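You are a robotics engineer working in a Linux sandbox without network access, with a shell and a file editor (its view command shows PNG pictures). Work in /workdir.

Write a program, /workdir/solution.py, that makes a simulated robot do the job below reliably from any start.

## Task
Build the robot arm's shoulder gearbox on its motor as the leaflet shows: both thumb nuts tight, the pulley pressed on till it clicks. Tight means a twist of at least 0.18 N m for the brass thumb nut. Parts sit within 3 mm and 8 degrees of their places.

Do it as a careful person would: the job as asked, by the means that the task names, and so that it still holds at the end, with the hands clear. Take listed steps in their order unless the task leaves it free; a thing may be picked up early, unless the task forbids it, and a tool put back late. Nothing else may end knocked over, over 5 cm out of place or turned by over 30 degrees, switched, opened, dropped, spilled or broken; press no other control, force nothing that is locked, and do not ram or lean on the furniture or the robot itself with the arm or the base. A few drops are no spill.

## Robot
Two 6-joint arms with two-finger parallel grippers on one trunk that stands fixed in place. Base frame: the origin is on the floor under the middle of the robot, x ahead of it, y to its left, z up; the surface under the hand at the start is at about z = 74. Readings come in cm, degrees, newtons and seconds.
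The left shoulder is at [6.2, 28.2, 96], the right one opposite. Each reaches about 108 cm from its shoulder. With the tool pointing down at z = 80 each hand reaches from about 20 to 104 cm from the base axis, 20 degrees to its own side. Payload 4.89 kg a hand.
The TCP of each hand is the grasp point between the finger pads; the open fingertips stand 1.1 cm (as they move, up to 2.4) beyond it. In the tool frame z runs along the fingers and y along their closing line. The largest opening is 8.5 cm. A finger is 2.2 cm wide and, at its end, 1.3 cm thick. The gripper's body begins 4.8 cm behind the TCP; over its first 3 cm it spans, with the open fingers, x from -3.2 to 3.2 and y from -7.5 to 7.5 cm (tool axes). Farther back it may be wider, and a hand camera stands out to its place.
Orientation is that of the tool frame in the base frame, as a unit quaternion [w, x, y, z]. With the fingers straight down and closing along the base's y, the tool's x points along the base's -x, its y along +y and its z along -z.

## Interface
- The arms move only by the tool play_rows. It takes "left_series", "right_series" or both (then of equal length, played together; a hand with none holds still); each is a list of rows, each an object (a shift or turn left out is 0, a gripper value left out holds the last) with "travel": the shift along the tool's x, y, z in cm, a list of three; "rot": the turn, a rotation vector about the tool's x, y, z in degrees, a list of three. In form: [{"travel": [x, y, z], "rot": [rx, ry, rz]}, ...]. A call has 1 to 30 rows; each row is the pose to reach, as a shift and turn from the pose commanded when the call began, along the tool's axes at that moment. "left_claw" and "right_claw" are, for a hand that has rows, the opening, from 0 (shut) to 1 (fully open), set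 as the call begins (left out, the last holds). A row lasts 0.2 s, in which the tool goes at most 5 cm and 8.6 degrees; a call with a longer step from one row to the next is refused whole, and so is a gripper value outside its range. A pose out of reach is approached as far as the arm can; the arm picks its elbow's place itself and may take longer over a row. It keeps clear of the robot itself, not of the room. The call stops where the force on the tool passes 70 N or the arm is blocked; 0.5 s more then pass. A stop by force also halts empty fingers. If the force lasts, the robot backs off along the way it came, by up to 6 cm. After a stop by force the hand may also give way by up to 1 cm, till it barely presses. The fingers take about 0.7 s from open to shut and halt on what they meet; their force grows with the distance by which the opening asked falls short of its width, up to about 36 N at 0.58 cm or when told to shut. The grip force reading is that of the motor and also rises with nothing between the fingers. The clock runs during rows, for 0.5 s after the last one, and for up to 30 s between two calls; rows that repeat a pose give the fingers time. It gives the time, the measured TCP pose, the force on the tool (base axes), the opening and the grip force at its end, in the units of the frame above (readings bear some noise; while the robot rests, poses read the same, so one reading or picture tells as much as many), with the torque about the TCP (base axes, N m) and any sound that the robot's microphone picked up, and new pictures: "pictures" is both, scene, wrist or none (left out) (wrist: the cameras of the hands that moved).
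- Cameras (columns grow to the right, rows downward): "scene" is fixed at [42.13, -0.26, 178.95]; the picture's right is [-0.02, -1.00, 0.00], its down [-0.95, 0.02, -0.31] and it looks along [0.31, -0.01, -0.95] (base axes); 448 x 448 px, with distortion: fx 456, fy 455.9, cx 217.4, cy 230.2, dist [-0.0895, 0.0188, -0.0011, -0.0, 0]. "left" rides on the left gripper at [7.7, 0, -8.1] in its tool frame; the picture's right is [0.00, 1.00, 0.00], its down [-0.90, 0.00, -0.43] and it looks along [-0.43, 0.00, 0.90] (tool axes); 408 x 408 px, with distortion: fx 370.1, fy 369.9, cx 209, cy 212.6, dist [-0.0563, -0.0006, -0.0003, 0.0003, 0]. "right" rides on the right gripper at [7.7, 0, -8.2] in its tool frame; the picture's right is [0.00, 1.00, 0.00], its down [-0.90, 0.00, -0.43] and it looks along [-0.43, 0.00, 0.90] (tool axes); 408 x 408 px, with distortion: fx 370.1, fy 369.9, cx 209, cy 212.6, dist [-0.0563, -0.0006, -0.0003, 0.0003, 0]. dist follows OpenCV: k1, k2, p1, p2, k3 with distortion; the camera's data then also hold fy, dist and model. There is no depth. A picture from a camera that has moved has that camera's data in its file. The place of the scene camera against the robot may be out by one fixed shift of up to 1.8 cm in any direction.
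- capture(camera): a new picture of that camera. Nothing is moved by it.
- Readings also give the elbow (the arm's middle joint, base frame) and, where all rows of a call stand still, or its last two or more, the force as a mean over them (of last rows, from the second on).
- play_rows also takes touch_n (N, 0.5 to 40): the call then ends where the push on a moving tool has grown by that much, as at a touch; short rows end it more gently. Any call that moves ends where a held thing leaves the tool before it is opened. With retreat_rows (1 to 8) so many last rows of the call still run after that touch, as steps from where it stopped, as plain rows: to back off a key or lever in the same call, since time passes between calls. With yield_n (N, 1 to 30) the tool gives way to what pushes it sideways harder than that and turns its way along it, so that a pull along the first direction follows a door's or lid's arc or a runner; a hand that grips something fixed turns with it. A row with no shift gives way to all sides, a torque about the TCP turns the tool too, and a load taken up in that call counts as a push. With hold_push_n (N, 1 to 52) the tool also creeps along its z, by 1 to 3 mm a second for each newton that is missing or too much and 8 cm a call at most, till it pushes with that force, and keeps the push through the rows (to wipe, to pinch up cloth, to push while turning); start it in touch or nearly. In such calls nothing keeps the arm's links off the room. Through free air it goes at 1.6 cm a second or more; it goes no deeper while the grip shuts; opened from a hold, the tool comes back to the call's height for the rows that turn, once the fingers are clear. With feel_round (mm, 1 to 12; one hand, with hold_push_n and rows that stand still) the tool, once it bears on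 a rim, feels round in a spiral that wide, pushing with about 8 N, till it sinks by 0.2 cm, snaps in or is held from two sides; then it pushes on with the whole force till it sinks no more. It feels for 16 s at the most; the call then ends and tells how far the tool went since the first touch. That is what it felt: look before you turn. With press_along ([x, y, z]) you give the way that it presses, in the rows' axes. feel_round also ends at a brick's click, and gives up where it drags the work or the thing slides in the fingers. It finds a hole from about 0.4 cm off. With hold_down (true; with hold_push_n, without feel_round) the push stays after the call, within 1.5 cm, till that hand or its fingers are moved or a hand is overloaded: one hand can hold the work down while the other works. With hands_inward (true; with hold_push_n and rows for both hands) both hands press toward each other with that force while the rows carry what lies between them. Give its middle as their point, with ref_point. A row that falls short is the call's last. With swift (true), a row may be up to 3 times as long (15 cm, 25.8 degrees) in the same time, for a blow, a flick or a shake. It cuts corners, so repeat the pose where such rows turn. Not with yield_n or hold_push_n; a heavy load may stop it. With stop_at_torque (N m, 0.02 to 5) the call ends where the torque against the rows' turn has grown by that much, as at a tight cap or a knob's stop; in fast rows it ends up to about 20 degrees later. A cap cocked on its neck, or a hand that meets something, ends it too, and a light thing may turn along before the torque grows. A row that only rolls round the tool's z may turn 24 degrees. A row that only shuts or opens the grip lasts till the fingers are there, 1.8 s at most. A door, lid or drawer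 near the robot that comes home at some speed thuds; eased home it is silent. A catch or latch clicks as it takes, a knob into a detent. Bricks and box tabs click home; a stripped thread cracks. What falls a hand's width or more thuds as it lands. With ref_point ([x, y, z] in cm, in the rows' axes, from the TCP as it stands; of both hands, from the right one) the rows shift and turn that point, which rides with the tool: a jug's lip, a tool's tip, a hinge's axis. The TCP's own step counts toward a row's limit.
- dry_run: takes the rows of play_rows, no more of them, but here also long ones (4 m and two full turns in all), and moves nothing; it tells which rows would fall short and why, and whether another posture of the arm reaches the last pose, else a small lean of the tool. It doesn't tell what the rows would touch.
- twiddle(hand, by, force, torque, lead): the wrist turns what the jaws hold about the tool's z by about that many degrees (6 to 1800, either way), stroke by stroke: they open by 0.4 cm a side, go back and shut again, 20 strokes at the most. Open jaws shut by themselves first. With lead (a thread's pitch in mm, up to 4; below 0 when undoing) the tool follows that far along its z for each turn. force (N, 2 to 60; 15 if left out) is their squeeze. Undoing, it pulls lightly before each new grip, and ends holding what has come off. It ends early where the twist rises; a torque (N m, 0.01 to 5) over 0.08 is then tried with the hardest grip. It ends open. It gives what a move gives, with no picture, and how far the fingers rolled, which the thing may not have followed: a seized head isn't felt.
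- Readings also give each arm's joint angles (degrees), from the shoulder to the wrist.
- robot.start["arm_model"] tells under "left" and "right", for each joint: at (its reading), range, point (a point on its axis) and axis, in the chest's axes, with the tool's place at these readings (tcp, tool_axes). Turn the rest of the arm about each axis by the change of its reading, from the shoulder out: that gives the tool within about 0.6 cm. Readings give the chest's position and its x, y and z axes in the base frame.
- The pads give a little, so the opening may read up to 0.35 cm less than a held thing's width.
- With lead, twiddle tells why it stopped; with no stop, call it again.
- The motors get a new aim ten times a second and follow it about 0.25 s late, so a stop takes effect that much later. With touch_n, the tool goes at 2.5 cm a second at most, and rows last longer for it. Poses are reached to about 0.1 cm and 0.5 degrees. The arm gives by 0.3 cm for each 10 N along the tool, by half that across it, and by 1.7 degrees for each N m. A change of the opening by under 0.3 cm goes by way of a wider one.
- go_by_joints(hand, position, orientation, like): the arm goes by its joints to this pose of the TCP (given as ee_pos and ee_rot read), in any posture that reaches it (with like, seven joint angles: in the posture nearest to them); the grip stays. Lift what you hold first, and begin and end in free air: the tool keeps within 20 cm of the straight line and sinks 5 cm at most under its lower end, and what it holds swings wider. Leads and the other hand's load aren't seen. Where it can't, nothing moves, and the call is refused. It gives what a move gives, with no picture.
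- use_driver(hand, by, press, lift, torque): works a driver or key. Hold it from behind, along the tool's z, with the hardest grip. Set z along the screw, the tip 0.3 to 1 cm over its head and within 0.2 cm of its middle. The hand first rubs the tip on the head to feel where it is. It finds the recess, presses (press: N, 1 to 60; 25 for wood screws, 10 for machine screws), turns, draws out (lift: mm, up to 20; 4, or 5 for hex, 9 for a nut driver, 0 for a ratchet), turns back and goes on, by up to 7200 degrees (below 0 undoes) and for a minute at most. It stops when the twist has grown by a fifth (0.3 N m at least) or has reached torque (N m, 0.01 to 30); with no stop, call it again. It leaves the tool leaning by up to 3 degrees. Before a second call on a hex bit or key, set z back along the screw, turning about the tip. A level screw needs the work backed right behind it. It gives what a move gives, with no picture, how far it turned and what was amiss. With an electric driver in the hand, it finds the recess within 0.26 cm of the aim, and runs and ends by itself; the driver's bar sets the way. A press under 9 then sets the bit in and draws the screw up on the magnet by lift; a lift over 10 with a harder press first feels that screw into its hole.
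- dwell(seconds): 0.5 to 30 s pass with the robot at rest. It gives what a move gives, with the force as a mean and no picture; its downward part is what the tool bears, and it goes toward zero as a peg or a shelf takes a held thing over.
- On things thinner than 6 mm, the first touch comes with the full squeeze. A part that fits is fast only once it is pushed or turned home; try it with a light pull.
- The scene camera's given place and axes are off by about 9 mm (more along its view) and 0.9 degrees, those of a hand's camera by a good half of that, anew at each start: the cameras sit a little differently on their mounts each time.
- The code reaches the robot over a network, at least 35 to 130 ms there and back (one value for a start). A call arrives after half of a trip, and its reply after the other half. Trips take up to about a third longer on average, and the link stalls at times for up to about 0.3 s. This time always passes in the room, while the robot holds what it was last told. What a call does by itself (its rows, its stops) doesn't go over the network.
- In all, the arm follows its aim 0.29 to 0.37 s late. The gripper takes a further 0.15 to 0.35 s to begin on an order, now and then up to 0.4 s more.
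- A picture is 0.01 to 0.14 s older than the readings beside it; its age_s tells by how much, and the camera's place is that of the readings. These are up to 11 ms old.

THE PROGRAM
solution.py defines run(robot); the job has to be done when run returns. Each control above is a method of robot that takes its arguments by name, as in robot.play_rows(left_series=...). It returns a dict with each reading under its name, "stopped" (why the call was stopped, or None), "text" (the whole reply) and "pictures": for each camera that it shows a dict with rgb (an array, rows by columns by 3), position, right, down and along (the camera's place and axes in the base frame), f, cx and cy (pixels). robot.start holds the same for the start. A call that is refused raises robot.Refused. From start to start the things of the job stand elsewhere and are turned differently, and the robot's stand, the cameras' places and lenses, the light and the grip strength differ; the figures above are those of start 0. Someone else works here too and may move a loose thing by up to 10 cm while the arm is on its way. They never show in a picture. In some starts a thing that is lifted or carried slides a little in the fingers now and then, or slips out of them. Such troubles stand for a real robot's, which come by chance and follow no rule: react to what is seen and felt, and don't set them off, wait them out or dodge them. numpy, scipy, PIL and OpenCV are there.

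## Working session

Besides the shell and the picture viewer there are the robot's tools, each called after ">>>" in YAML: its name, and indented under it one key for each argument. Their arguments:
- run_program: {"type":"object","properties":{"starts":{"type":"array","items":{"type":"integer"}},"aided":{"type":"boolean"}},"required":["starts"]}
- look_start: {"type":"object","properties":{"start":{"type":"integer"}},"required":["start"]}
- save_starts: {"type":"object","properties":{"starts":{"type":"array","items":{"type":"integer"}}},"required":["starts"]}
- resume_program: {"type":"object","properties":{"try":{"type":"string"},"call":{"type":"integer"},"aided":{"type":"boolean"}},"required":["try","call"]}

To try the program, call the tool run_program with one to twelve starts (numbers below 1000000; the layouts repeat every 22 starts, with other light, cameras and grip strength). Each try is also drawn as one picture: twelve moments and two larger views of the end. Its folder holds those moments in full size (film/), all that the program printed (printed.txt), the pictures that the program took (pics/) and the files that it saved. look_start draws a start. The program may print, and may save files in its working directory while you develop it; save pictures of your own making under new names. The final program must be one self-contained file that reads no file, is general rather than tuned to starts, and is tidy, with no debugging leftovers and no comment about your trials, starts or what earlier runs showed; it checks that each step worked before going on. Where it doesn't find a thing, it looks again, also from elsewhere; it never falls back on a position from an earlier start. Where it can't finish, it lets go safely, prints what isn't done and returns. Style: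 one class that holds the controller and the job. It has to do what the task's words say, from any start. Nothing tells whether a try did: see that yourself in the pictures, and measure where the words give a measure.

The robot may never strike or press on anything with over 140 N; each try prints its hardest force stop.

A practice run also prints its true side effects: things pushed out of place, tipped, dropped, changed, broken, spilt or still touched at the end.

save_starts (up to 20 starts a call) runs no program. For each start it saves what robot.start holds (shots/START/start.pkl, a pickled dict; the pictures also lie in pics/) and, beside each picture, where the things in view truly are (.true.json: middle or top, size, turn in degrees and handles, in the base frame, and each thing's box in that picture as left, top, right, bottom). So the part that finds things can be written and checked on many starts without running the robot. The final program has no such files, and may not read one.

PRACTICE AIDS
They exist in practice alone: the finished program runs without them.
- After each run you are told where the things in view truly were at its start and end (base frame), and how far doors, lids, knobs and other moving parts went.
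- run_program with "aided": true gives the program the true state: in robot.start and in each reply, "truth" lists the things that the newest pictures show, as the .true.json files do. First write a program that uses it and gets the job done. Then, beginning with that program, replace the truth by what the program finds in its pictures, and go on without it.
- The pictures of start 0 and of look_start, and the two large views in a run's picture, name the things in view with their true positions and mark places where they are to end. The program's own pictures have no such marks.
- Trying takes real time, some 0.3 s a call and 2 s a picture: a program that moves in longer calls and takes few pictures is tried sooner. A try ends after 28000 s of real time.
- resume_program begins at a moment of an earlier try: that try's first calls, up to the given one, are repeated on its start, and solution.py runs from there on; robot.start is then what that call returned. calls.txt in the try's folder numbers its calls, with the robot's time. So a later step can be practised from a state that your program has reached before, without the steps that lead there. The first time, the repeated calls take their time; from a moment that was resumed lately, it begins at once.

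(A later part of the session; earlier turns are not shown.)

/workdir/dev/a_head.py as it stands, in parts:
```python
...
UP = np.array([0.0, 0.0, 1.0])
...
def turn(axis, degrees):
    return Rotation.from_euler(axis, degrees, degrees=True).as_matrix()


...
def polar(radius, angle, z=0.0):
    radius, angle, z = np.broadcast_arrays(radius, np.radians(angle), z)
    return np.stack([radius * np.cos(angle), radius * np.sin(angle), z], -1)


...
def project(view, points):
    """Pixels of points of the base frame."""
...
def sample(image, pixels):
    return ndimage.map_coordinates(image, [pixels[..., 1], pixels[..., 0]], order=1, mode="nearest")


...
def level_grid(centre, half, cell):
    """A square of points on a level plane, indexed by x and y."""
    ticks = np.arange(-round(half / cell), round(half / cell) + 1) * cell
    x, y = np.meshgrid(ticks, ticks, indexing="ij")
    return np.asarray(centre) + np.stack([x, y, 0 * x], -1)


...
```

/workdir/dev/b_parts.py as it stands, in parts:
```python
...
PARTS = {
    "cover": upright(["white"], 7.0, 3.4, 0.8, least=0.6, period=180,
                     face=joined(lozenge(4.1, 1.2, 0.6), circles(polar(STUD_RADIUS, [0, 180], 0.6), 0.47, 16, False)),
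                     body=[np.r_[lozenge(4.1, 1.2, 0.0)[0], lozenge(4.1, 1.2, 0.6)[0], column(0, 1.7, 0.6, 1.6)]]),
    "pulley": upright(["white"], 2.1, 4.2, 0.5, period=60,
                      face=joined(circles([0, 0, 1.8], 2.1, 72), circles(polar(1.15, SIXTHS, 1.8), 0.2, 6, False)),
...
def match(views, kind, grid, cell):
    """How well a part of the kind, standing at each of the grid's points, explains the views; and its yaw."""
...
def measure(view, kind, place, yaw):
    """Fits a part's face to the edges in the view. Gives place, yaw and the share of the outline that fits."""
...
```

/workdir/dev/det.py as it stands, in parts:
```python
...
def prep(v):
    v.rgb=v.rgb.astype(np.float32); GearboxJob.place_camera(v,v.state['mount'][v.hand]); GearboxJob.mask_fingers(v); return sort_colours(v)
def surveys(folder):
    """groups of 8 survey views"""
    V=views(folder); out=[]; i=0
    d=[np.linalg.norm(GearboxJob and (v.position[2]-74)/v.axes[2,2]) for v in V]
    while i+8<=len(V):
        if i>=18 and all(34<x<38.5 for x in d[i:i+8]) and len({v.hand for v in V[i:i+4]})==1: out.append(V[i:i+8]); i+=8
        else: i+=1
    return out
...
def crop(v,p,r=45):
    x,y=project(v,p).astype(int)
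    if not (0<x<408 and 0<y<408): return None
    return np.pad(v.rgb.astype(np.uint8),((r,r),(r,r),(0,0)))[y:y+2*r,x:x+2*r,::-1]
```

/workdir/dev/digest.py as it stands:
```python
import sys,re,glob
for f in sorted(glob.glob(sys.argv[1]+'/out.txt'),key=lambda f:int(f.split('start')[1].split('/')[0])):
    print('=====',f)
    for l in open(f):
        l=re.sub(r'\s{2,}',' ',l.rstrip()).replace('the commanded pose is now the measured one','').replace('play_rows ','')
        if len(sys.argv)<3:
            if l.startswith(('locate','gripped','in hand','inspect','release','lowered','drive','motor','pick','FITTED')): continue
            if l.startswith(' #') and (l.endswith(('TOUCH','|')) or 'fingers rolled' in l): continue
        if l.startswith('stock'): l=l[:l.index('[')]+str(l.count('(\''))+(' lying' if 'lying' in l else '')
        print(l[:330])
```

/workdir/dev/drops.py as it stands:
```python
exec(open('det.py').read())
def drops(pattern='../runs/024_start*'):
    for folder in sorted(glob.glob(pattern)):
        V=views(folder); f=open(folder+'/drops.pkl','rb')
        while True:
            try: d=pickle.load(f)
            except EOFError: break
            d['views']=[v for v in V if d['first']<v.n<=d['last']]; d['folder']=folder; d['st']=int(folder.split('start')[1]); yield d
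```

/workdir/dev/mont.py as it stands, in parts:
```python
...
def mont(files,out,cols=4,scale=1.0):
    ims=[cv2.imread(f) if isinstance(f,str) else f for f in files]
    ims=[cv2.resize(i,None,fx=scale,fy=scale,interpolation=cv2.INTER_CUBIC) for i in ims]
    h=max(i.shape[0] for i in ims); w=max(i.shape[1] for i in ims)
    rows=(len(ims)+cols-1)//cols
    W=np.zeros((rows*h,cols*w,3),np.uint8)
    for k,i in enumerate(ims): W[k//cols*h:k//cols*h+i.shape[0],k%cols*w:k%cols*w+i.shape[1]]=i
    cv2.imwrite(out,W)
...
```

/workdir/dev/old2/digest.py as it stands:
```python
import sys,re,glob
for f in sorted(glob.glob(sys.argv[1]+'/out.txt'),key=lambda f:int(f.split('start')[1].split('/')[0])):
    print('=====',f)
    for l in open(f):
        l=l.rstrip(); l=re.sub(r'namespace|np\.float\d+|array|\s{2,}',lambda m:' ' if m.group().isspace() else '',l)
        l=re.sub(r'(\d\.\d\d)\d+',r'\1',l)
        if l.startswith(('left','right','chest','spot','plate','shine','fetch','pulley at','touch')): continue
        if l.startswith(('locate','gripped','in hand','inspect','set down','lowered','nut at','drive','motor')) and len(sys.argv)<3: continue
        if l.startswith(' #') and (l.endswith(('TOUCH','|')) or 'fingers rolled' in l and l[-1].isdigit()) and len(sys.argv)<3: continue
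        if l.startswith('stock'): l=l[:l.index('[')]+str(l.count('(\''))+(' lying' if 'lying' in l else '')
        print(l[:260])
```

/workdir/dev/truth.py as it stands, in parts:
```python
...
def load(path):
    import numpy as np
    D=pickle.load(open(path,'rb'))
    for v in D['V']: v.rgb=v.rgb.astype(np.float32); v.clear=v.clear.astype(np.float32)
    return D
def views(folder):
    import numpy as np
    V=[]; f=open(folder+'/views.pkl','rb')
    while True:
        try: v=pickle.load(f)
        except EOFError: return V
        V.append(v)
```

```bash
cd /workdir/dev; for s in 39 40 24; do python digest.py "../runs/025_start$s" | cut -c1-260 | head -90; done
```

```text
===== ../runs/025_start39/out.txt
survey 78 0.0 set() 15 [('pin', [97.6, -47.4], 0.75)]
stock 78 set() 15
 #118 t=201.7 l {} pos=[79.41, 13.44, 88.97] F=[0.1, -0.1, 0.0] w=0.0 | stopped in row 21 (left hand): the held thing left the tool; 
Trouble: the disc slipped out of the fingers.
survey 147 0.0 set() 14 [('pin', [75.1, -47.1], 0.75)]
stock 147 set() 14
Trouble: the pin slipped out of the fingers.
 #292 t=475.3 l {} pos=[69.38, 22.51, 80.82] F=[0.1, 0.5, -0.2] w=0.02 | stopped in row 2 (left hand): the held thing left the tool; 
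Trouble: stopped in row 2 (left hand): the held thing left the tool; .
survey 321 0.0 {'pin'} 9 [('lying pin', [68.2, 21.0], 0.93), ('pin', [67.5, 21.5], 0.77), ('pin', [66.3, 19.8], 0.77), ('pin', [97.6, -47.4], 0.76)]
stock 326 set() 10 lying
 #387 t=637.5 r {} pos=[84.11, -4.52, 81.99] F=[-0.5, -0.6, 0.3] w=0.0 | stopped in row 12 (right hand): the held thing left the tool; 
Trouble: the pin slipped out of the fingers.
survey 416 0.0 {'pin'} 8 [('lying pin', [68.2, 21.0], 0.93), ('pin', [67.5, 21.5], 0.78), ('pin', [66.3, 20.0], 0.77)]
stock 419 set() 9 lying
 #482 t=795.5 r {} pos=[94.46, -8.98, 80.96] F=[0.6, -0.2, 0.1] w=0.0 | stopped in row 1 (right hand): the held thing left the tool; 
Trouble: the pin slipped out of the fingers.
survey 511 0.0 {'pin'} 6 [('lying pin', [68.2, 21.0], 0.92), ('lying pin', [94.8, -10.8], 0.92), ('pin', [67.5, 21.5], 0.78), ('pin', [66.3, 20.0], 0.77), ('pin', [93.4, -9.4], 0.76), ('lying pin', [75.9, -4.0], 0.46), ('pin', [75.3, -47.1], 0.75)]
stock 519 set() 8 lying
 #748 t=1393.3 l {} pos=[87.99, 18.02, 84.66] F=[-0.1, 1.4, -0.7] w=0.01 | stopped in row 10 (left hand): the held thing left the tool; 
Trouble: the nut slipped out of the fingers.
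survey 771 0.0 set() 3 []
stock 771 set() 3
 #792 t=1476.9 l {'hold_push_n': 6.0, 'feel_round': 2.0} pos=[80.82, 15.74, 86.83] F=[-1.7, 0.2, 0.6] w=2.76 | the left tool went since the first touch: [-0.13, -0.01, -0.56] stopped in row 3 (left hand): it sank and bears again, or is held from two sides; 
Trouble: the nut slipped out of the fingers.
 #798 t=1522.3 l {'left_claw': 1.0} pos=[61.12, 16.91, 95.89] F=[-0.5, 0.4, -0.3] w=8.51 | heard: thud, thud
 #799 t=1523.1 l {} pos=[61.13, 16.91, 95.91] F=[-0.3, -0.7, -0.2] w=8.51 | heard: thud
survey 817 0.0 {'nut'} 2 [('pin', [97.3, -47.4], 0.76)]
survey 837 5.0 {'nut'} 2 [('lying pin', [74.5, -18.4], 0.53), ('pin', [76.2, 65.4], 0.79), ('lying pin', [74.5, -4.0], 0.48), ('pin', [72.7, -19.6], 0.76)]
survey 857 -5.0 {'nut'} 2 [('lying pin', [74.7, -2.8], 0.49), ('pin', [103.9, -47.8], 0.76)]
stock 857 {'nut'} 2
Trouble: no nut is to be had.
survey 879 0.0 {'nut'} 2 []
survey 899 5.0 {'nut'} 2 [('lying pin', [74.5, -18.4], 0.57), ('pin', [72.7, -20.7], 0.81), ('pin', [76.2, 65.4], 0.8), ('lying pin', [74.4, -3.9], 0.49), ('pin', [107.4, -38.8], 0.75)]
survey 920 -5.0 {'nut'} 2 [('lying pin', [74.7, -2.8], 0.49), ('pin', [103.3, -47.8], 0.79), ('lying pin', [74.8, -19.3], 0.45)]
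stock 920 {'nut'} 2
Trouble: no nut is to be had.
survey 942 0.0 {'nut'} 2 [('pin', [97.8, -47.4], 0.76)]
survey 962 5.0 {'nut'} 2 [('lying pin', [74.5, -18.4], 0.54), ('lying pin', [74.4, -4.0], 0.52), ('pin', [76.3, 65.4], 0.81), ('pin', [72.7, -20.7], 0.75)]
survey 982 -5.0 {'nut'} 2 [('pin', [103.8, -47.8], 0.76), ('pin', [88.2, -47.2], 0.75), ('lying pin', [74.8, -2.8], 0.45)]
stock 982 {'nut'} 2
Trouble: no nut is to be had.
survey 1004 0.0 {'nut'} 2 []
survey 1024 5.0 {'nut'} 2 [('lying pin', [74.4, -19.5], 0.55), ('pin', [76.6, 65.6], 0.83), ('lying pin', [74.4, -4.0], 0.52)]
survey 1045 -5.0 {'nut'} 2 [('lying pin', [74.7, -2.8], 0.49), ('pin', [103.5, -47.8], 0.77), ('lying pin', [74.8, -19.3], 0.46)]
stock 1045 {'nut'} 2
Trouble: no nut is to be had.
The gearbox is not finished, because no nut is to be had. Not fitted: 1 x bearing, 1 x nut, 1 x pulley.
DONE 2085.8 1048
===== ../runs/025_start40/out.txt
survey 80 0.0 {'pin'} 14 [('pin', [64.0, -12.6], 1.0)]
stock 83 set() 15
 #209 t=365.0 r {} pos=[70.42, -11.06, 81.97] F=[-0.3, -0.7, 0.6] w=0.0 | stopped in row 8 (right hand): the held thing left the tool; 
Trouble: the pin slipped out of the fingers.
survey 238 0.0 {'pin'} 9 [('lying pin', [65.2, -15.2], 0.98), ('pin', [64.0, -12.6], 0.99), ('pin', [64.9, -15.2], 0.79), ('pin', [63.1, -14.4], 0.78)]
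stock 247 set() 11 lying
survey 404 0.0 {'pin'} 6 [('lying pin', [65.2, -15.2], 0.96), ('pin', [64.9, -15.2], 0.79), ('pin', [63.1, -14.4], 0.78)]
stock 409 set() 7 lying
survey 434 0.0 {'pin'} 6 [('lying pin', [65.2, -15.2], 0.98), ('pin', [64.9, -15.2], 0.79), ('pin', [63.1, -14.4], 0.77)]
stock 439 set() 7 lying
survey 464 0.0 {'pin'} 6 [('lying pin', [65.2, -15.2], 0.96), ('pin', [65.1, -15.3], 0.77), ('pin', [63.1, -14.6], 0.76)]
stock 469 set() 7 lying
survey 494 0.0 {'pin'} 6 [('lying pin', [65.2, -15.2], 0.97), ('pin', [64.9, -15.2], 0.78), ('pin', [63.1, -14.4], 0.78)]
stock 499 set() 7 lying
survey 524 0.0 {'pin'} 6 [('lying pin', [65.2, -15.2], 0.97), ('pin', [63.1, -14.4], 0.79), ('pin', [64.9, -15.2], 0.78)]
stock 529 set() 7 lying
survey 554 0.0 {'pin'} 6 [('lying pin', [65.2, -15.2], 0.97), ('pin', [64.9, -15.2], 0.78), ('pin', [63.1, -14.4], 0.78)]
stock 559 set() 7 lying
survey 584 0.0 {'pin'} 6 [('lying pin', [65.2, -15.3], 0.96), ('pin', [64.9, -15.2], 0.78), ('pin', [63.1, -14.6], 0.77)]
stock 589 set() 7 lying
survey 614 0.0 {'pin'} 6 [('lying pin', [65.2, -15.2], 0.97), ('pin', [64.9, -15.2], 0.78), ('pin', [63.1, -14.4], 0.77)]
stock 619 set() 7 lying
Trouble: no pin could be taken.
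survey 648 0.0 {'pin'} 6 [('lying pin', [65.2, -15.2], 0.97), ('pin', [64.9, -15.2], 0.78), ('pin', [63.1, -14.4], 0.78)]
stock 653 set() 7 lying
survey 678 0.0 {'pin'} 6 [('lying pin', [65.2, -15.2], 0.98), ('pin', [63.1, -14.4], 0.78), ('pin', [64.9, -15.2], 0.78)]
stock 683 set() 7 lying
survey 708 0.0 {'pin'} 6 [('lying pin', [65.2, -15.2], 0.96), ('pin', [64.9, -15.2], 0.77), ('pin', [63.1, -14.4], 0.76)]
stock 713 set() 7 lying
survey 738 0.0 {'pin'} 6 [('lying pin', [65.2, -15.2], 0.97), ('pin', [63.1, -14.4], 0.78), ('pin', [64.9, -15.2], 0.78), ('lying pin', [74.5, -12.8], 0.47)]
stock 743 set() 7 lying
survey 768 0.0 {'pin'} 6 [('lying pin', [65.2, -15.2], 0.96), ('pin', [63.1, -14.4], 0.78), ('pin', [64.9, -15.2], 0.77)]
stock 773 set() 7 lying
survey 798 0.0 {'pin'} 6 [('lying pin', [65.2, -15.2], 0.97), ('pin', [63.1, -14.4], 0.78), ('pin', [64.9, -15.2], 0.78)]
stock 803 set() 7 lying
 #931 t=1801.8 l {} pos=[73.72, -5.46, 85.36] F=[-0.7, -0.3, 1.1] w=0.0 | stopped in row 10 (left hand): the held thing left the tool; 
Trouble: the nut slipped out of the fingers.
survey 954 0.0 set() 4 []
stock 954 set() 4
 #973 t=1890.1 r {'hold_push_n': 6.0, 'feel_round': 2.0} pos=[80.82, -5.86, 86.04] F=[0.8, 1.2, 0.0] w=2.77 | the right tool went since the first touch: [-0.13, -0.07, -0.01] stopped in row 3 (right hand): it sank and bears again, or is held from two sides; 
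The gearbox is not finished, because the nut could not be tightened. Not fitted: 1 x bearing, 2 x nut, 1 x pulley.
DONE 2291.1 989
===== ../runs/025_start24/out.txt
survey 78 0.0 {'pin'} 14 [('pin', [69.0, -7.3], 0.99)]
stock 83 set() 15
 #495 t=986.6 r {} pos=[85.29, -3.16, 80.1] F=[0.0, 0.1, -1.1] w=0.01 | stopped in row 12 (right hand): the held thing left the tool; 
Trouble: the nut slipped out of the fingers.
survey 518 0.0 set() 3 []
stock 518 set() 3
The gearbox is not finished, because the nut could not be tightened. Not fitted: 1 x bearing, 1 x nut, 1 x pulley.
DONE 1495.5 583
```

```bash
cd /workdir/dev; cat t11.py; python digest.py ../runs/025_start28 all | sed -n '/FITTED pin 9/,$p' | cut -c1-220 | head -50; python digest.py ../runs/025_start41 all | sed -n '/slipped/,$p' | grep -v survey | cut -c1-200 | head -20;  python digest.py ../runs/025_start40 all | sed -n '/survey 404/,$p' | cut -c1-200 | head -12; python digest.py ../runs/025_start39 all | sed -n '/survey 771/,$p' | cut -c1-200 | head -14
```

```text
exec(open('det.py').read())
ims=[]
for a in sys.argv[1:]:
    f,n=a.split(':'); V=views(f'../runs/{f}'); n=int(n)
    v=min(V,key=lambda v:abs(v.n-n)); im=np.ascontiguousarray(v.rgb[...,::-1]); cv2.putText(im,f'{f} {v.n}',(5,15),0,0.5,(0,255,255),1); ims.append(im)
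mont(ims,'/tmp/m.png',min(3,len(ims)),1.2)
FITTED pin 9 571.3
inspect 333 disc [81. -0.28 80.37] [0.01 0.09 0. ] 0.1 0.82 0.7
locate 337 rotor [92.25 -3.29 73.97] [0.02 0.02 0. ] -0.0 0.92 0.79
pick 337 580.0 rotor [92.26 -3.27 73.97] right 1 [ 30. -10. 0.] 1.31
Trouble: the fingers missed the rotor.
inspect 350 rotor [81. 0.02 80.82] [-0.09 -0.58 0. ] -0.0 0.0 0.19
inspect 352 rotor [81. 0.02 80.82] [-0.68 -0.02 0. ] 0.0 0.0 0.23
inspect 354 rotor [81. 0.02 80.82] [-0.77 0.18 0. ] 0.0 0.0 0.21
survey 375 0.0 set() 6 []
stock 375 set() 6
locate 378 rotor [91.65 6.46 73.97] [ 0.08 -0.04 0. ] -0.0 0.89 0.73
pick 378 659.7 rotor [91.73 6.42 73.97] left 1 [-20. -10. 0.] 1.64
gripped 387 1.18 [0.68 0. 5.17]
 #392 t=683.2 l {'touch_n': 3.0} pos=[80.88, 15.02, 79.16] F=[0.2, 0.1, 0.6] w=1.18 | stopped in row 3 (left hand): TOUCH
release 392 rotor [81.09 14.92 73.95]
locate 398 rotor [81.09 14.92 73.97] [-0.04 -0.01 0. ] 0.0 0.88 0.85
pick 398 692.6 rotor [81.05 14.92 73.97] left 0 [-30. 0. 0.] 1.92
in hand 406 rotor [81.09 14.98 73.98] [-0.27 0.13 0. ] 0.0 0.47 0.4
gripped 407 1.19 [-0.06 -0. 5.04]
drive pins 412 15.25 1.0
drive pins 414 35.25 1.02
drive pins 416 34.75 1.01
in hand 420 rotor [80.86 0.24 84.57] [-0.79 0.32 0. ] -0.0 0.32 0.21
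 #423 t=739.6 l {'touch_n': 5.0} pos=[81.08, -0.12, 88.79] F=[0.5, -0.4, 1.9] w=1.14 | stopped in row 3 (left hand): TOUCH
 #424 t=741.2 l {'touch_n': 8.0} pos=[81.08, -0.11, 88.78] F=[-0.4, 0.1, 0.3] w=1.14 | stopped in row 3 (left hand): TOUCH
 #425 t=758.7 l {'hold_push_n': 12.0, 'feel_round': 2.0} pos=[81.25, 0.05, 88.77] F=[0.7, -1.2, 7.8] w=1.14 | the left tool went since the first touch: [0.17, 0.16, -0.01]
 #428 t=763.2 l {'touch_n': 8.0} pos=[80.98, 0.01, 88.77] F=[0.4, -0.1, -0.2] w=1.14 | stopped in row 4 (left hand): TOUCH
 #429 t=780.6 l {'hold_push_n': 12.0, 'feel_round': 3.0} pos=[80.6, -0.02, 88.78] F=[1.4, -2.0, 7.0] w=1.14 | the left tool went since the first touch: [-0.35, -0.03, 0.0]
 #432 t=785.0 l {'touch_n': 8.0} pos=[80.96, 0.01, 88.78] F=[-0.7, 0.9, 1.0] w=1.14 | stopped in row 3 (left hand): TOUCH
 #433 t=802.5 l {'hold_push_n': 12.0, 'feel_round': 4.0} pos=[80.99, 0.01, 88.77] F=[1.9, 2.3, 7.8] w=1.14 | the left tool went since the first touch: [0.05, -0.02, 0.0]
Trouble: the rotor did not go into its seat.
 #438 t=812.5 l {'touch_n': 4.0} pos=[67.59, -0.07, 81.31] F=[0.0, -0.4, 0.5] w=1.14 | stopped in row 4 (left hand): TOUCH
Trouble: something is in the way of the rotor.
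 #442 t=821.0 l {'touch_n': 4.0} pos=[67.41, -0.07, 81.27] F=[0.7, 0.7, 0.3] w=1.14 | stopped in row 4 (left hand): TOUCH
Trouble: something is in the way of the rotor.
 #446 t=829.3 l {'touch_n': 4.0} pos=[67.49, 0.02, 81.22] F=[0.0, -1.4, 1.2] w=1.14 | stopped in row 4 (left hand): TOUCH
Trouble: something is in the way of the rotor.
 #450 t=837.7 l {'touch_n': 4.0} pos=[67.53, -0.24, 81.22] F=[-0.6, 0.3, 1.1] w=1.14 | stopped in row 4 (left hand): TOUCH
Trouble: something is in the way of the rotor.
The gearbox is not finished, because something is in the way of the rotor. Not fitted: 1 x bearing, 1 x rotor, 1 x cover, 2 x nut, 1 x pulley.
 #454 t=846.2 l {'touch_n': 4.0} pos=[67.57, -0.17, 81.2] F=[0.8, -1.0, 0.0] w=1.14 | stopped in row 4 (left hand): TOUCH
The hands could not be taken clear, because something is in the way of the rotor.
DONE 846.2 454
Trouble: the pin slipped out of the fingers.
inspect 379 pin [83.5 8.02 79.35] [-0.27 -0.35 0. ] -0.0 0.0 0.38
inspect 381 pin [83.5 8.02 79.35] [-0.8 -0.51 0. ] 0.0 0.0 0.44
inspect 383 pin [83.5 8.02 79.35] [-0.48 -0.02 0. ] 0.0 0.0 0.28
locate 407 pin [121.7 33.61 73.95] [-0.06 -0.69 0. ] 0.0 0.0 0.53
locate 412 lying pin [80.9 -4.04 73.95] [-1.32 0.06 0. ] 89.69 0.48 0.41
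stock 412 set() 7 lying
Trouble: no pin is to be had.
inspect 416 pin [83.5 8.02 79.35] [-0.42 -0.3 0. ] -0.0 0.0 0.28
inspect 418 pin [83.5 8.02 79.35] [-0.72 -0.1 0. ] 0.0 0.0 0.19
inspect 420 pin [83.5 8.02 79.35] [-0.34 -0.15 0. ] 0.0 0.0 0.25
locate 444 pin [121.7 33.76 73.95] [-1.02 -0.91 0. ] -0.0 0.0 0.66
locate 449 lying pin [79.58 -3.98 73.95] [1.56 0.12 0. ] 179.73 0.4 0.31
locate 475 lying pin [ 79.55 -18.44 73.95] [ 0.1 -0.81 0. ] 89.58 0.56 0.47
stock 475 set() 7 lying
locate 479 lying pin [ 79.65 -19.25 73.95] [-0.1 1.16 0. ] 90.32 0.57 0.38
Trouble: no pin is to be had.
inspect 483 pin [83.5 8.02 79.35] [-0.46 -0.32 0. ] 0.0 0.0 0.25
inspect 485 pin [83.5 8.02 79.35] [-0.55 -0.69 0. ] -0.0 0.0 0.22
inspect 487 pin [83.5 8.02 79.35] [-0.81 -0.09 0. ] -0.0 0.0 0.16
survey 404 0.0 {'pin'} 6 [('lying pin', [65.2, -15.2], 0.96), ('pin', [64.9, -15.2], 0.79), ('pin', [63.1, -14.4], 0.78)]
locate 409 lying pin [ 65.23 -15.15 73.98] [ -5.83 -15.64 0. ] 160.0 1.0 0.0
stock 409 set() 7 lying
locate 413 lying pin [ 59.4 -30.79 73.98] [1.38 0.56 0. ] 121.1 0.31 0.25
survey 434 0.0 {'pin'} 6 [('lying pin', [65.2, -15.2], 0.98), ('pin', [64.9, -15.2], 0.79), ('pin', [63.1, -14.4], 0.77)]
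locate 439 lying pin [ 65.23 -15.15 73.98] [ -5.97 -15.98 0. ] 160.0 1.0 0.0
stock 439 set() 7 lying
locate 443 lying pin [ 59.26 -31.13 73.98] [1.51 0.04 0. ] 125.14 0.32 0.19
survey 464 0.0 {'pin'} 6 [('lying pin', [65.2, -15.2], 0.96), ('pin', [65.1, -15.3], 0.77), ('pin', [63.1, -14.6], 0.76)]
locate 469 lying pin [ 65.23 -15.15 73.98] [ -6.21 -16.66 0. ] 160.0 1.0 0.0
stock 469 set() 7 lying
locate 473 lying pin [ 59.01 -31.81 73.98] [1.22 1.04 0. ] 90.0 0.3 0.31
survey 771 0.0 set() 3 []
stock 771 set() 3
locate 776 nut [92.38 13.67 74. ] [ 0.05 -0.02 0. ] -0.0 1.0 1.0
pick 776 1452.7 nut [92.43 13.65 74. ] left 0 [-10. 0. 0.] 1.45
in hand 783 nut [92.43 13.66 74. ] [-0.24 0.11 0. ] 0.0 0.96 0.23
gripped 784 2.76 [-0.12 -0. 2.85]
in hand 786 nut [80.95 15.77 86.67] [-0.12 0.06 0. ] -0.0 0.93 0.46
 #792 t=1476.9 l {'hold_push_n': 6.0, 'feel_round': 2.0} pos=[80.82, 15.74, 86.83] F=[-1.7, 0.2, 0.6] w=2.76 | the left tool went since the first touch: [-0.13, -0.01, -0.56] stopped in row 3 (left ha
lowered 792 nut [-0.11 -0.04 -0.17] [-1.7 0.2 0.6] [0.35 0.68 0.92]
 #793 t=1516.2 twiddle l {'hand': 'left', 'by': 1440, 'lead': 1.25, 'torque': 0.3} pos=[80.98, 15.79, 86.81] F=[0.2, -1.2, 0.8] w=1.58 | fingers rolled: 340.0 strokes: 3 stopped: the grip shut on noth
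Trouble: the nut slipped out of the fingers.
 #798 t=1522.3 l {'left_claw': 1.0} pos=[61.12, 16.91, 95.89] F=[-0.5, 0.4, -0.3] w=8.51 | heard: thud, thud
 #799 t=1523.1 l {} pos=[61.13, 16.91, 95.91] F=[-0.3, -0.7, -0.2] w=8.51 | heard: thud
survey 817 0.0 {'nut'} 2 [('pin', [97.3, -47.4], 0.76)]
```

```bash
cd /workdir/dev; python digest.py ../runs/025_start33 all | sed -n '/slipped/,$p' | cut -c1-200 | head -12; python t11.py 025_start40:409 025_start33:340 025_start41:412 025_start28:406 025_start28:412 025_start28:420
```

```text
Trouble: the pin slipped out of the fingers.
inspect 310 pin [77.86 10.73 79.4 ] [ 0.76 -0.14 0. ] -0.0 0.0 0.38
inspect 312 pin [77.86 10.73 79.4 ] [0.12 0.13 0. ] -0.0 0.0 0.41
inspect 314 pin [77.86 10.73 79.4 ] [0.73 0.71 0. ] 0.0 0.0 0.31
survey 335 0.0 {'pin'} 7 [('lying pin', [77.2, -2.2], 0.94), ('pin', [74.1, -2.8], 0.76), ('pin', [78.3, -47.1], 0.75)]
locate 340 lying pin [77.23 -2.24 74. ] [-0.02 -0.07 0. ] 18.03 1.0 0.66
stock 340 set() 8 lying
locate 344 pin [99.43 -9.89 74. ] [ 0.05 -0.02 0. ] 0.0 1.0 0.97
pick 344 566.5 pin [99.47 -9.91 74. ] right 1 [ 10. -20. 0.] 5.59
gripped 353 1.19 [1.35 0. 4.93]
 #358 t=586.9 r {'touch_n': 3.0} pos=[92.62, -14.99, 79.12] F=[0.0, -0.5, -0.4] w=1.19 | stopped in row 3 (right hand): TOUCH
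release 358 pin [ 93.03 -14.94 74.03]
```

View /tmp/m.png

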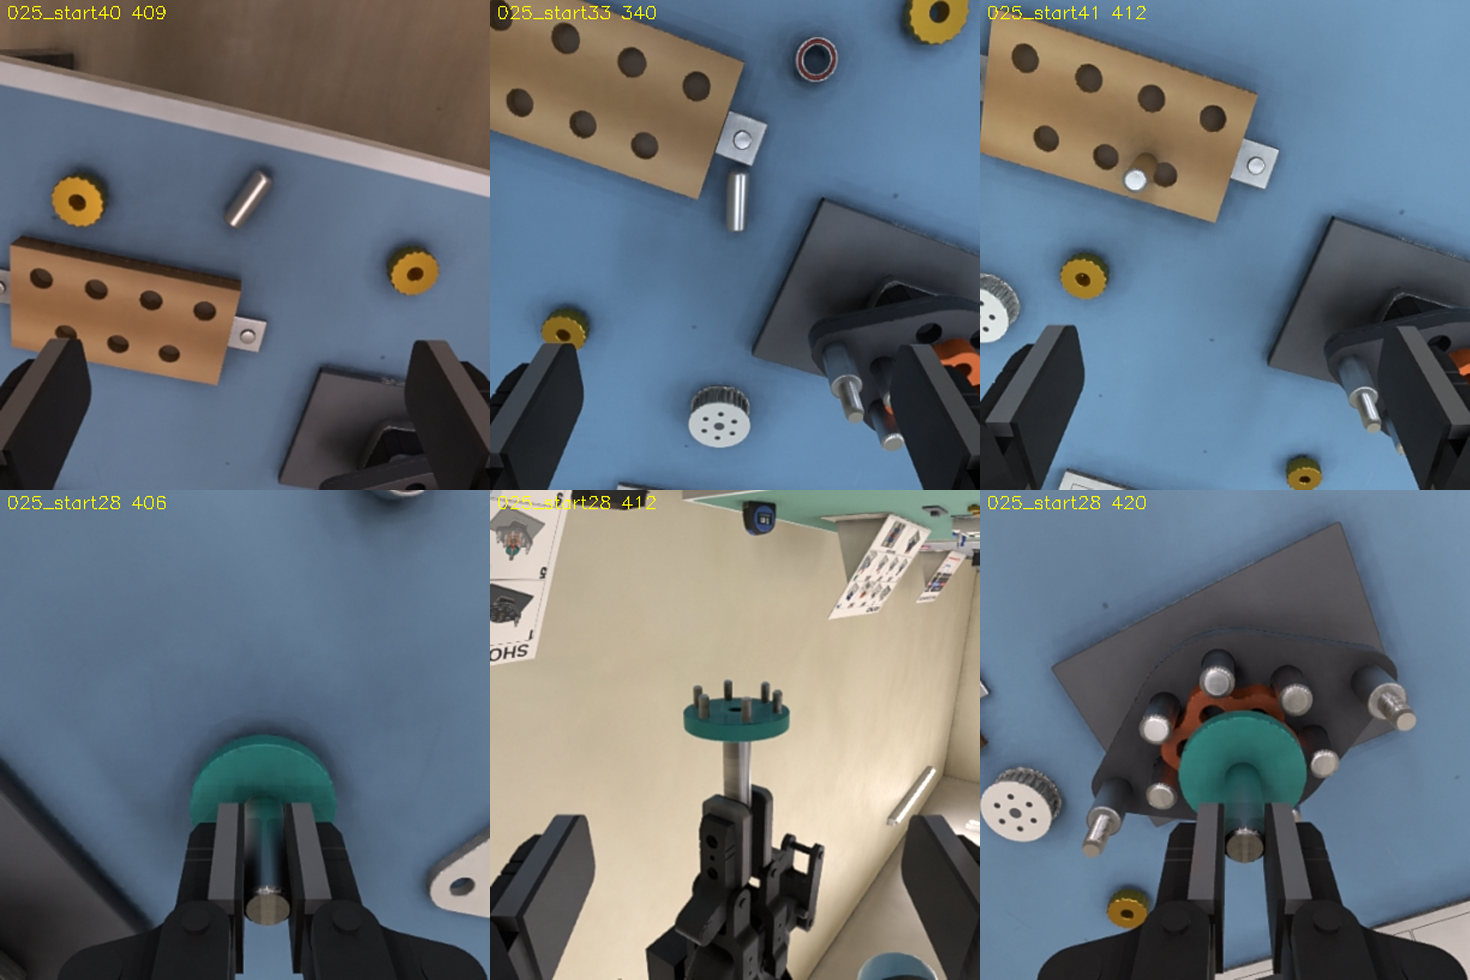

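```bash
cd /workdir/dev; cat > t20.py <<'E'
exec(open('det.py').read())
V=views('../runs/025_start40'); v=prep([v for v in V if v.n==409][0])
place=np.array([65.23,-15.15,73.98])
grid = level_grid(place, PARTS['lying pin'].radius + 3, 0.1)
score,yaws=match([v],'lying pin',grid,0.1); score[np.linalg.norm(grid - place, axis=2) > 1.5] = -1.0
c=np.unravel_index(score.argmax(),score.shape); print(grid[c],yaws[c],score[c],(score>0.99).sum())
f0=find_edges
def fe(*a,**k):
    r=f0(*a,**k); print(r[2].round(1)); return r
find_edges=fe
print(measure(v,'lying pin',grid[c],yaws[c]))
E
python t20.py; grep -h "block\|holder" -i ../shots/19/pics/*scene*.true.json | head; python - <<'E'
import json,glob
f=glob.glob('/workdir/shots/19/pics/*scene*true.json')[0]; d=json.load(open(f)); print([t['name'] for t in (d['things'] if isinstance(d,dict) else d)])
E
```

```text
[ 65.13 -15.15  73.98] 160.0 0.9983683 3
[ 0.   0.   0.   0.   0.   0.   0.   0.   0.   0.   0.   0.   0.   0.   0.   0.   0.   0.   0.   0.  15.7 11.7 26.2 21.6 45.8 53.6 46.4 59.4 33.9 28.4 22.  11.7]
[-0.  0.  0.  0.  0.  0.  0.  0.  0.  0. -0.  0.  0.  0. -0.  0. -0.  0. -0. -0. -0.  0. -0.  0. -0.  0. -0.  0. -0.  0. -0.  0.]
[ 0.  0.  0.  0.  0.  0.  0.  0.  0.  0. -0.  0.  0.  0. -0.  0. -0. -0. -0. -0. -0. -0. -0.  0. -0.  0. -0.  0. -0.  0. -0.  0.]
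(array([ 59.4 , -30.81,  73.98]), np.float64(160.00000364168193), np.float64(0.0))
['steel bearing', 'steel bearing', 'orange lobed disc', 'steel ring pin', 'steel ring pin', 'steel ring pin', 'steel ring pin', 'steel ring pin', 'steel ring pin', 'steel ring pin', 'teal output rotor', 'white gearbox cover', 'brass thumb nut', 'brass thumb nut', 'white timing pulley', 'shoulder motor']
```

```bash
cd /workdir/dev; cat > t21.py <<'E'
exec(open('drops.py').read())
rows=[]
for d in drops():
    if d['kind']=='end': continue
    m=d['views'][0].state['motor'] if d['views'] else None
    if not d['new']: rows.append((d['kind'],d['mode'],d['st'],'gone')); continue
    t=d['new'][0]; c=np.array(t['centre']); rel=(c-m.place)@turn('z',m.yaw) if m else c
    rows.append((d['kind'],d['mode'],d['st'],'from',(d['foot']-m.place).round(1) if m else '', 'tilt',t['tilt'],'z',round(c[2]-74,1),'rel',rel[:2].round(1)))
for r in sorted(rows,key=lambda r:r[:2]): print(*r)
E
python t21.py
cat > t22.py <<'E'
exec(open('det.py').read())
# block height from the consistency of its top face between views
for st in (41,33,40,28,24):
    f=f'../runs/025_start{st}'; S=surveys(f)[0]; V=[prep(v) for v in S]; b=[v for v in views(f) if v.state['block']][0].state['block']
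    out=[]
    for h in np.arange(1.0,2.6,0.1):
        g=level_grid(b.place+h*UP,3.0,0.08); L=[]
        for v in V:
            px=project(v,g)
            if sample(v.clear,px).min()>0.9: a=sample(v.rgb[...,0],px); L.append((a-a.mean())/a.std())
        out.append(np.var(L,axis=0).mean() if len(L)>1 else 9)
    print(st,len(L),1.0+0.1*np.argmin(out),np.round(out,2))
E
python t22.py
```

```text
bearing tilt 11 from [ 7.4 14.1  3.6] tilt 0 z 0.6 rel [-15.4  11.4]
bearing tilt 18 from [-12.1  15.   -0.5] tilt 180 z 0.6 rel [-13.3  -7. ]
bearing tilt 19 from [ 9.1 32.1 -0.5] tilt 180 z 0.6 rel [-31.    6.1]
bearing tilt 20 from [ 1.4 17.  -0.4] tilt 0 z 0.6 rel [-16.9   1.8]
bearing way 13 from [-5.5  6.8  0.6] tilt 90 z 1.0 rel [-6.9 -6.7]
bearing way 4 from [-2.5  4.7  6. ] tilt 0 z 2.2 rel [ -8.5 -13.4]
cover way 18 from [-0.6 11.1  6.2] tilt 14 z 1.7 rel [-14.1   3.3]
cover way 20 from [0.3 7.4 6.1] tilt 176 z 0.9 rel [-11.5  -7.4]
cover way 6 from [3.1 8.3 6.1] tilt 0 z 1.8 rel [-6.4  5.3]
disc way 19 from [-0.7  9.1  6.1] tilt 180 z 0.6 rel [-15.2  -2.2]
disc way 4 from [-1.1  7.   5.9] tilt 180 z 0.6 rel [-11.2  -1.3]
disc way 8 from [ 0.3 -3.5  6.1] tilt 0 z 7.0 rel [2.8 1.8]
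nut tilt 19 from [-13.6  -8.5  -0.5] tilt 180 z 0.7 rel [ 17.6 -12. ]
nut tilt 20 from [-13.5   6.6  -0.4] tilt 130 z 1.5 rel [ -7.8 -10. ]
nut tilt 4 from [  9.1 -31.   -0.5] tilt 180 z 0.7 rel [30.2  4.5]
nut tilt 8 from [ -9.1 -37.   -0.4] tilt 90 z 1.4 rel [37.5 -7.9]
nut way 0 from [-7.4  0.1  1.8] tilt 180 z 0.7 rel [  2.3 -10.1]
nut way 11 from [-7.9 -0.5  1.8] tilt 0 z 0.7 rel [ 0.6 -7.9]
nut way 13 from [-3.3  6.   6.1] tilt 0 z 1.7 rel [-5.9 -3.1]
nut way 13 from [-6.7  2.6  1.8] tilt 180 z 0.7 rel [ -0.3 -10.2]
nut way 17 from [-2.5  0.6  3.9] tilt 0 z 7.1 rel [-0.7 -2.5]
nut way 18 from [-5.3 -5.5  4.2] tilt 180 z 0.7 rel [ 8.7 -8.6]
nut way 6 from [1.  4.3 6.1] tilt 180 z 7.1 rel [-1.5  2.4]
pin way 0 from [ 1.2 -0.9  3.5] tilt 0 z 8.1 rel [0.7 1.2]
pin way 0 from [1.5 1.9 5.9] tilt 0 z 8.1 rel [-1.7  1.3]
pin way 11 from [-6.1  2.6  1.8] tilt 90 z 0.6 rel [-5.2 -7.5]
pin way 11 from [-7.3 -1.3  1. ] tilt 90 z 1.6 rel [ 3.  -4.2]
pin way 13 from  tilt 90 z -73.4 rel [48.8  8.4]
pin way 18 from [-3.8 -7.   4.8] tilt 0 z 2.7 rel [ 7.  -3.8]
pin way 19 from [-6.3 -2.4  1.8] tilt 90 z 0.6 rel [ 3.8 -7. ]
pin way 20 from [-9.7 -2.3 -2.6] tilt 90 z 0.6 rel [  1.  -11.4]
pin way 20 from [-0.6 -4.   6. ] tilt 0 z 8.1 rel [ 4.1 -0.5]
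pin way 4 from [ 0.4 -9.9  5.2] tilt 90 z 0.6 rel [10.1  0.2]
pin way 4 from [-1.1 -6.3  6.1] tilt 90 z 0.6 rel [22.7  9. ]
pin way 6 from [-10.3  -6.6  -4.4] tilt 0 z 1.7 rel [  6.6 -10.3]
pin way 6 from [-1.8  3.3  4.9] tilt 90 z 7.0 rel [-2.3 -0.5]
pin way 8 from [-9.4  3.7 -1.9] tilt 90 z 0.6 rel [-3.1 -8.9]
pin way 8 from [-2.5 -9.7  3.4] tilt 90 z 1.6 rel [ 7.3 -2.8]
pulley tilt 11 from [10.5 14.1  3.6] tilt 180 z 0.9 rel [-13.9  15.4]
pulley tilt 13 from [  7.5 -22.5  -0.4] tilt 0 z 0.9 rel [22.6 10.1]
pulley tilt 19 from [-13.5  18.5  -0.4] tilt 0 z 0.9 rel [-17.8 -10. ]
pulley tilt 6 from [  4.4 -19.5  -0.4] tilt 90 z 2.1 rel [9.9 2.5]
pulley tilt 8 from [  7.4 -20.6   1.2] tilt 180 z 0.9 rel [20.9  1.7]
pulley way 0 from [-4.7  4.9  4.3] tilt 0 z 1.9 rel [-5.2 -5. ]
pulley way 18 from [ 3.5 -6.1  6.1] tilt 180 z 0.9 rel [9.9 7.2]
rotor tilt 11 from [-13.4  26.   -0.9] tilt 57 z 2.9 rel [-25.3 -14.1]
rotor tilt 13 from [-10.6  25.5  -0.9] tilt 113 z 1.6 rel [-18.7  -6.3]
rotor tilt 19 from [ 1.5 27.5 -0.8] tilt 0 z 2.8 rel [-26.6   2.4]
rotor way 17 from  tilt 113 z -72.4 rel [15.3 31.1]
rotor way 18 from [-3.8  3.5  4.7] tilt 96 z 2.1 rel [-13.8  -3.7]
rotor way 20 from [0.3 2.9 6.1] tilt 0 z 9.2 rel [-3.   0.1]
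rotor way 4 from [-0.9  7.6  6.1] tilt 113 z 1.6 rel [-12.5  -6.6]
rotor way 6 from [ 5.7 -1.6  3. ] tilt 113 z 1.6 rel [ 3.1 11.9]
rotor way 8 from [-0.8  3.7  6.1] tilt 111 z 7.9 rel [ 1.2 -2.7]
41 1 1.0 [9 9 9 9 9 9 9 9 9 9 9 9 9 9 9 9]
33 1 1.0 [9 9 9 9 9 9 9 9 9 9 9 9 9 9 9 9]
40 2 1.4 [0.15 0.11 0.06 0.03 0.01 0.02 0.06 0.1  0.15 0.21 0.26 0.31 0.36 0.42 0.47 0.52]
28 2 1.5 [0.2  0.15 0.1  0.05 0.02 0.02 0.04 0.09 0.14 0.19 0.25 0.3  0.35 0.41 0.46 0.51]
24 1 1.0 [9 9 9 9 9 9 9 9 9 9 9 9 9 9 9 9]
```

```bash
cd /workdir/dev; grep -h "drive pins" ../runs/02[25]*/out.txt | awk '{printf "%s ",$5}'; echo; grep "lowered.*nut" ../runs/025*/out.txt | cut -c9-90; cat > t23.py <<'E'
exec(open('det.py').read())
def marks(view,place,z,radii):
    return np.array([sample(view.rgb[...,0],project(view,place+polar(r,np.arange(0,360,5.),z))) for r in radii])
ims=[]
for f in sorted(glob.glob('../runs/025_start*')):
    V={v.n:v for v in views(f)}
    for l in open(f+'/out.txt'):
        m=re.match(r'locate (\d+) (nut) \[(.*?)\] \[(.*?)\]',l)
        if m:
            v=prep(V[int(m[1])]); p=np.fromstring(m[3],sep=' ')+np.fromstring(m[4],sep=' '); r=marks(v,p,1.4,np.arange(0.65,1.06,0.05))
            ft=1-np.percentile(r,3)/np.median(r); c=cv2.resize(crop(v,p+UP,32),None,fx=3,fy=3,interpolation=cv2.INTER_CUBIC)
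            cv2.putText(c,f'{f[-2:]} {m[1]} {ft:.2f}',(3,14),0,0.5,(255,255,255),1); ims.append(c)
mont(ims,'/tmp/m.png',7,1.0)
E
python t23.py
```

```text
1.22 1.16 1.19 1.17 1.22 1.23 1.13 1.16 1.21 1.18 1.11 1.17 1.0 1.02 1.01 1.25 1.23 1.22 1.14 
025_start22/out.txt:lowered 501 nut [-0.02  0.   -0.04] [ 0.9  0.1 -0.7] [-9.64  0
025_start22/out.txt:lowered 531 nut [ 0.03 -0.02 -0.04] [-0.3  0.6 -0.3] [-0.34 -0
025_start23/out.txt:lowered 674 nut [-0.02  0.03 -0.03] [-0.3  0.3 -0.1] [-39.88  
025_start23/out.txt:lowered 726 nut [-0.01 -0.02  0.07] [0.6 0.3 0.3] [30.13  0.37
025_start24/out.txt:lowered 468 nut [ 0.01 -0.04 -0.02] [-0.5 -0.2  0.1] [-0.    0
025_start24/out.txt:lowered 557 nut [-0.04  0.01 -0.34] [-1.8 -1.   0.3] [-10.44  
025_start29/out.txt:lowered 487 nut [-0.05 -0.02 -0.04] [-0.8 -0.2  0.4] [-10.33  
025_start29/out.txt:lowered 539 nut [-0.07 -0.01 -0.04] [ 0.6 -1.4 -0.8] [-10.55  
025_start39/out.txt:lowered 704 nut [-0.01 -0.06 -0.02] [-0.6 -0.1  0.6] [30.13 -0
025_start39/out.txt:lowered 792 nut [-0.11 -0.04 -0.17] [-1.7  0.2  0.6] [0.35 0.6
025_start40/out.txt:lowered 973 nut [-0.17 -0.04 -0.8 ] [0.8 1.2 0. ] [-0.11 -0.11
025_start42/out.txt:lowered 518 nut [ 0.02 -0.03 -0.04] [-0.5  0.1  0.4] [0.34 0.1
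025_start42/out.txt:lowered 566 nut [-0.01 -0.03 -0.02] [0.4 1.2 0.1] [-0.57  0.46
```

View /tmp/m.png

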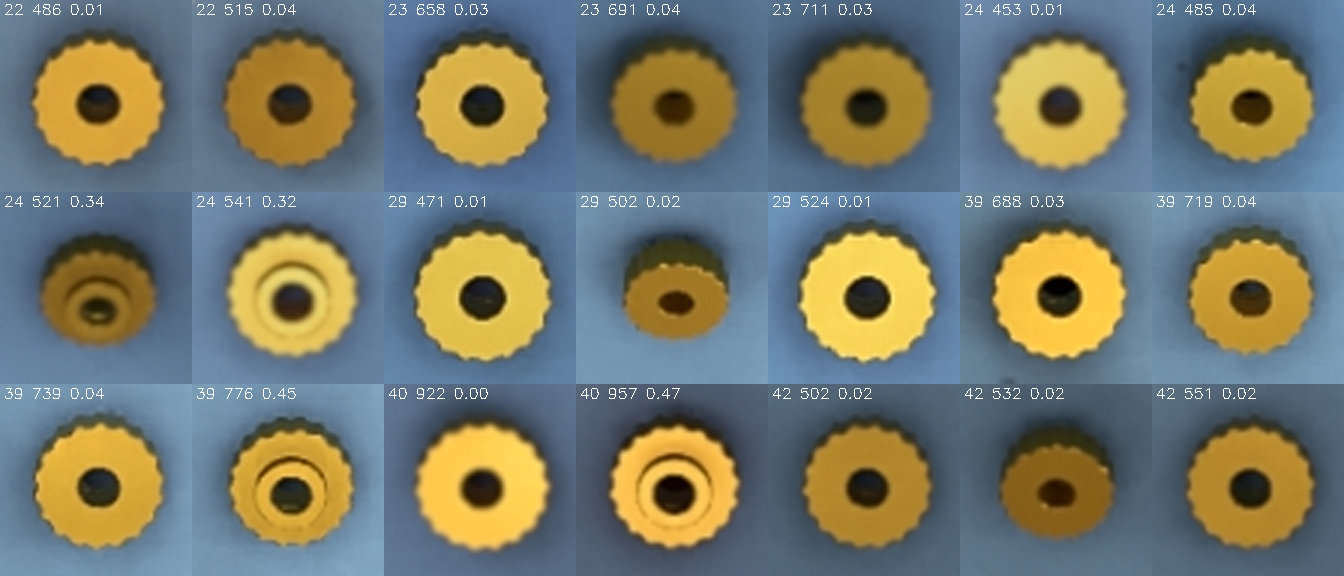

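```bash
cd /workdir/dev; cat > t24.py <<'E'
import re,glob,collections,numpy as np
R=collections.defaultdict(list)
for f in glob.glob('../runs/02[025]_start*/out.txt'):
    for l in open(f):
        m=re.match(r'locate (\d+) (.*?) \[(.*?)\] \[(.*?)\] (\S+) (\S+) (\S+)',l)
        if m: R[m[2]].append((float(m[6]),float(m[7]),f.split('/')[2][:3]+'_'+f.split('start')[1].split('/')[0]+':'+m[1]))
for k,v in R.items():
    v.sort(); print(k,len(v),[x for x in v if x[0]>0.3][:14])
E
python t24.py
```

```text
bearing 48 [(0.94, 0.83, '022_12:91'), (0.96, 0.75, '022_12:719'), (0.96, 0.92, '025_29:553'), (0.96, 0.94, '022_31:137'), (0.96, 0.94, '025_23:87'), (0.96, 1.0, '022_31:129'), (0.96, 1.0, '022_31:577'), (0.96, 1.0, '025_40:87'), (0.97, 0.94, '022_8:544'), (0.97, 0.97, '025_41:540'), (0.97, 1.0, '022_16:884'), (0.97, 1.0, '022_25:875'), (0.97, 1.0, '022_31:615'), (0.97, 1.0, '022_31:653')]
disc 25 [(0.91, 0.95, '022_13:119'), (0.92, 0.95, '025_39:109'), (0.92, 0.97, '022_8:143'), (0.93, 0.85, '025_39:152'), (0.93, 0.92, '022_10:112'), (0.93, 0.93, '022_4:114'), (0.93, 0.93, '025_28:111'), (0.93, 0.93, '025_29:121'), (0.93, 0.95, '022_21:114'), (0.93, 0.95, '025_24:116'), (0.93, 0.95, '025_39:172'), (0.93, 0.96, '025_23:116'), (0.93, 0.97, '022_25:145'), (0.93, 0.97, '025_23:136')]
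pin 208 [(0.81, 0.56, '025_23:325'), (0.93, 1.0, '022_31:288'), (0.95, 0.94, '022_31:197'), (0.95, 1.0, '022_25:262'), (0.95, 1.0, '022_25:89'), (0.95, 1.0, '022_31:92'), (0.96, 1.0, '022_31:120'), (0.96, 1.0, '022_31:125'), (0.97, 1.0, '022_31:275'), (0.97, 1.0, '025_22:219'), (0.98, 1.0, '022_25:258'), (0.98, 1.0, '022_31:87'), (0.99, 0.97, '025_42:242'), (0.99, 1.0, '025_23:374')]
rotor 24 [(0.87, 0.88, '025_40:858'), (0.87, 0.9, '022_12:165'), (0.87, 0.9, '025_23:593'), (0.87, 0.9, '025_29:386'), (0.88, 0.62, '022_21:426'), (0.88, 0.83, '022_10:472'), (0.88, 0.85, '025_28:398'), (0.88, 0.88, '022_12:564'), (0.88, 0.88, '022_12:87'), (0.88, 0.88, '022_13:383'), (0.88, 0.88, '022_16:609'), (0.88, 0.88, '022_25:660'), (0.88, 0.88, '025_22:421'), (0.88, 0.9, '022_21:449')]
cover 23 [(0.85, 0.46, '022_5:638'), (0.85, 0.49, '022_5:596'), (0.89, 0.41, '022_5:554'), (0.9, 0.47, '022_5:512'), (0.91, 0.51, '022_5:470'), (0.93, 0.96, '022_13:419'), (0.95, 0.95, '025_23:627'), (0.95, 1.0, '022_4:416'), (0.96, 0.95, '022_16:686'), (0.98, 0.97, '022_8:422'), (0.99, 0.94, '025_39:657'), (0.99, 0.97, '025_22:456'), (0.99, 1.0, '022_12:601'), (1.0, 0.95, '022_5:423')]
nut 53 [(0.84, 1.0, '025_29:502'), (0.96, 1.0, '022_16:829'), (0.97, 0.98, '022_16:753'), (0.97, 1.0, '022_16:791'), (0.99, 1.0, '022_12:665'), (0.99, 1.0, '025_42:532'), (1.0, 0.98, '022_25:253'), (1.0, 0.98, '022_4:482'), (1.0, 0.98, '025_39:688'), (1.0, 1.0, '022_10:541'), (1.0, 1.0, '022_10:574'), (1.0, 1.0, '022_10:596'), (1.0, 1.0, '022_12:633'), (1.0, 1.0, '022_12:687')]
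pulley 25 [(0.83, 0.93, '022_5:83'), (0.84, 0.9, '022_5:549'), (0.84, 0.94, '022_5:465'), (0.84, 0.96, '022_5:591'), (0.85, 0.94, '022_5:633'), (0.85, 0.95, '022_5:507'), (0.93, 0.95, '025_42:635'), (0.94, 0.94, '025_22:616'), (0.94, 0.97, '022_10:681'), (0.94, 0.97, '025_23:814'), (0.95, 0.94, '022_4:568'), (0.95, 0.97, '022_16:937'), (0.95, 0.99, '022_25:944'), (0.96, 0.98, '022_10:660')]
lying pin 95 [(0.31, 0.16, '025_40:533'), (0.31, 0.22, '025_40:383'), (0.31, 0.25, '025_40:413'), (0.31, 0.25, '025_40:657'), (0.31, 0.62, '025_40:593'), (0.32, 0.16, '025_40:687'), (0.32, 0.19, '025_40:443'), (0.32, 0.19, '025_40:777'), (0.32, 0.22, '025_40:717'), (0.32, 0.25, '025_40:563'), (0.32, 0.28, '025_40:503'), (0.4, 0.31, '025_41:449'), (0.42, 0.28, '025_41:616'), (0.43, 0.47, '025_41:516')]
```

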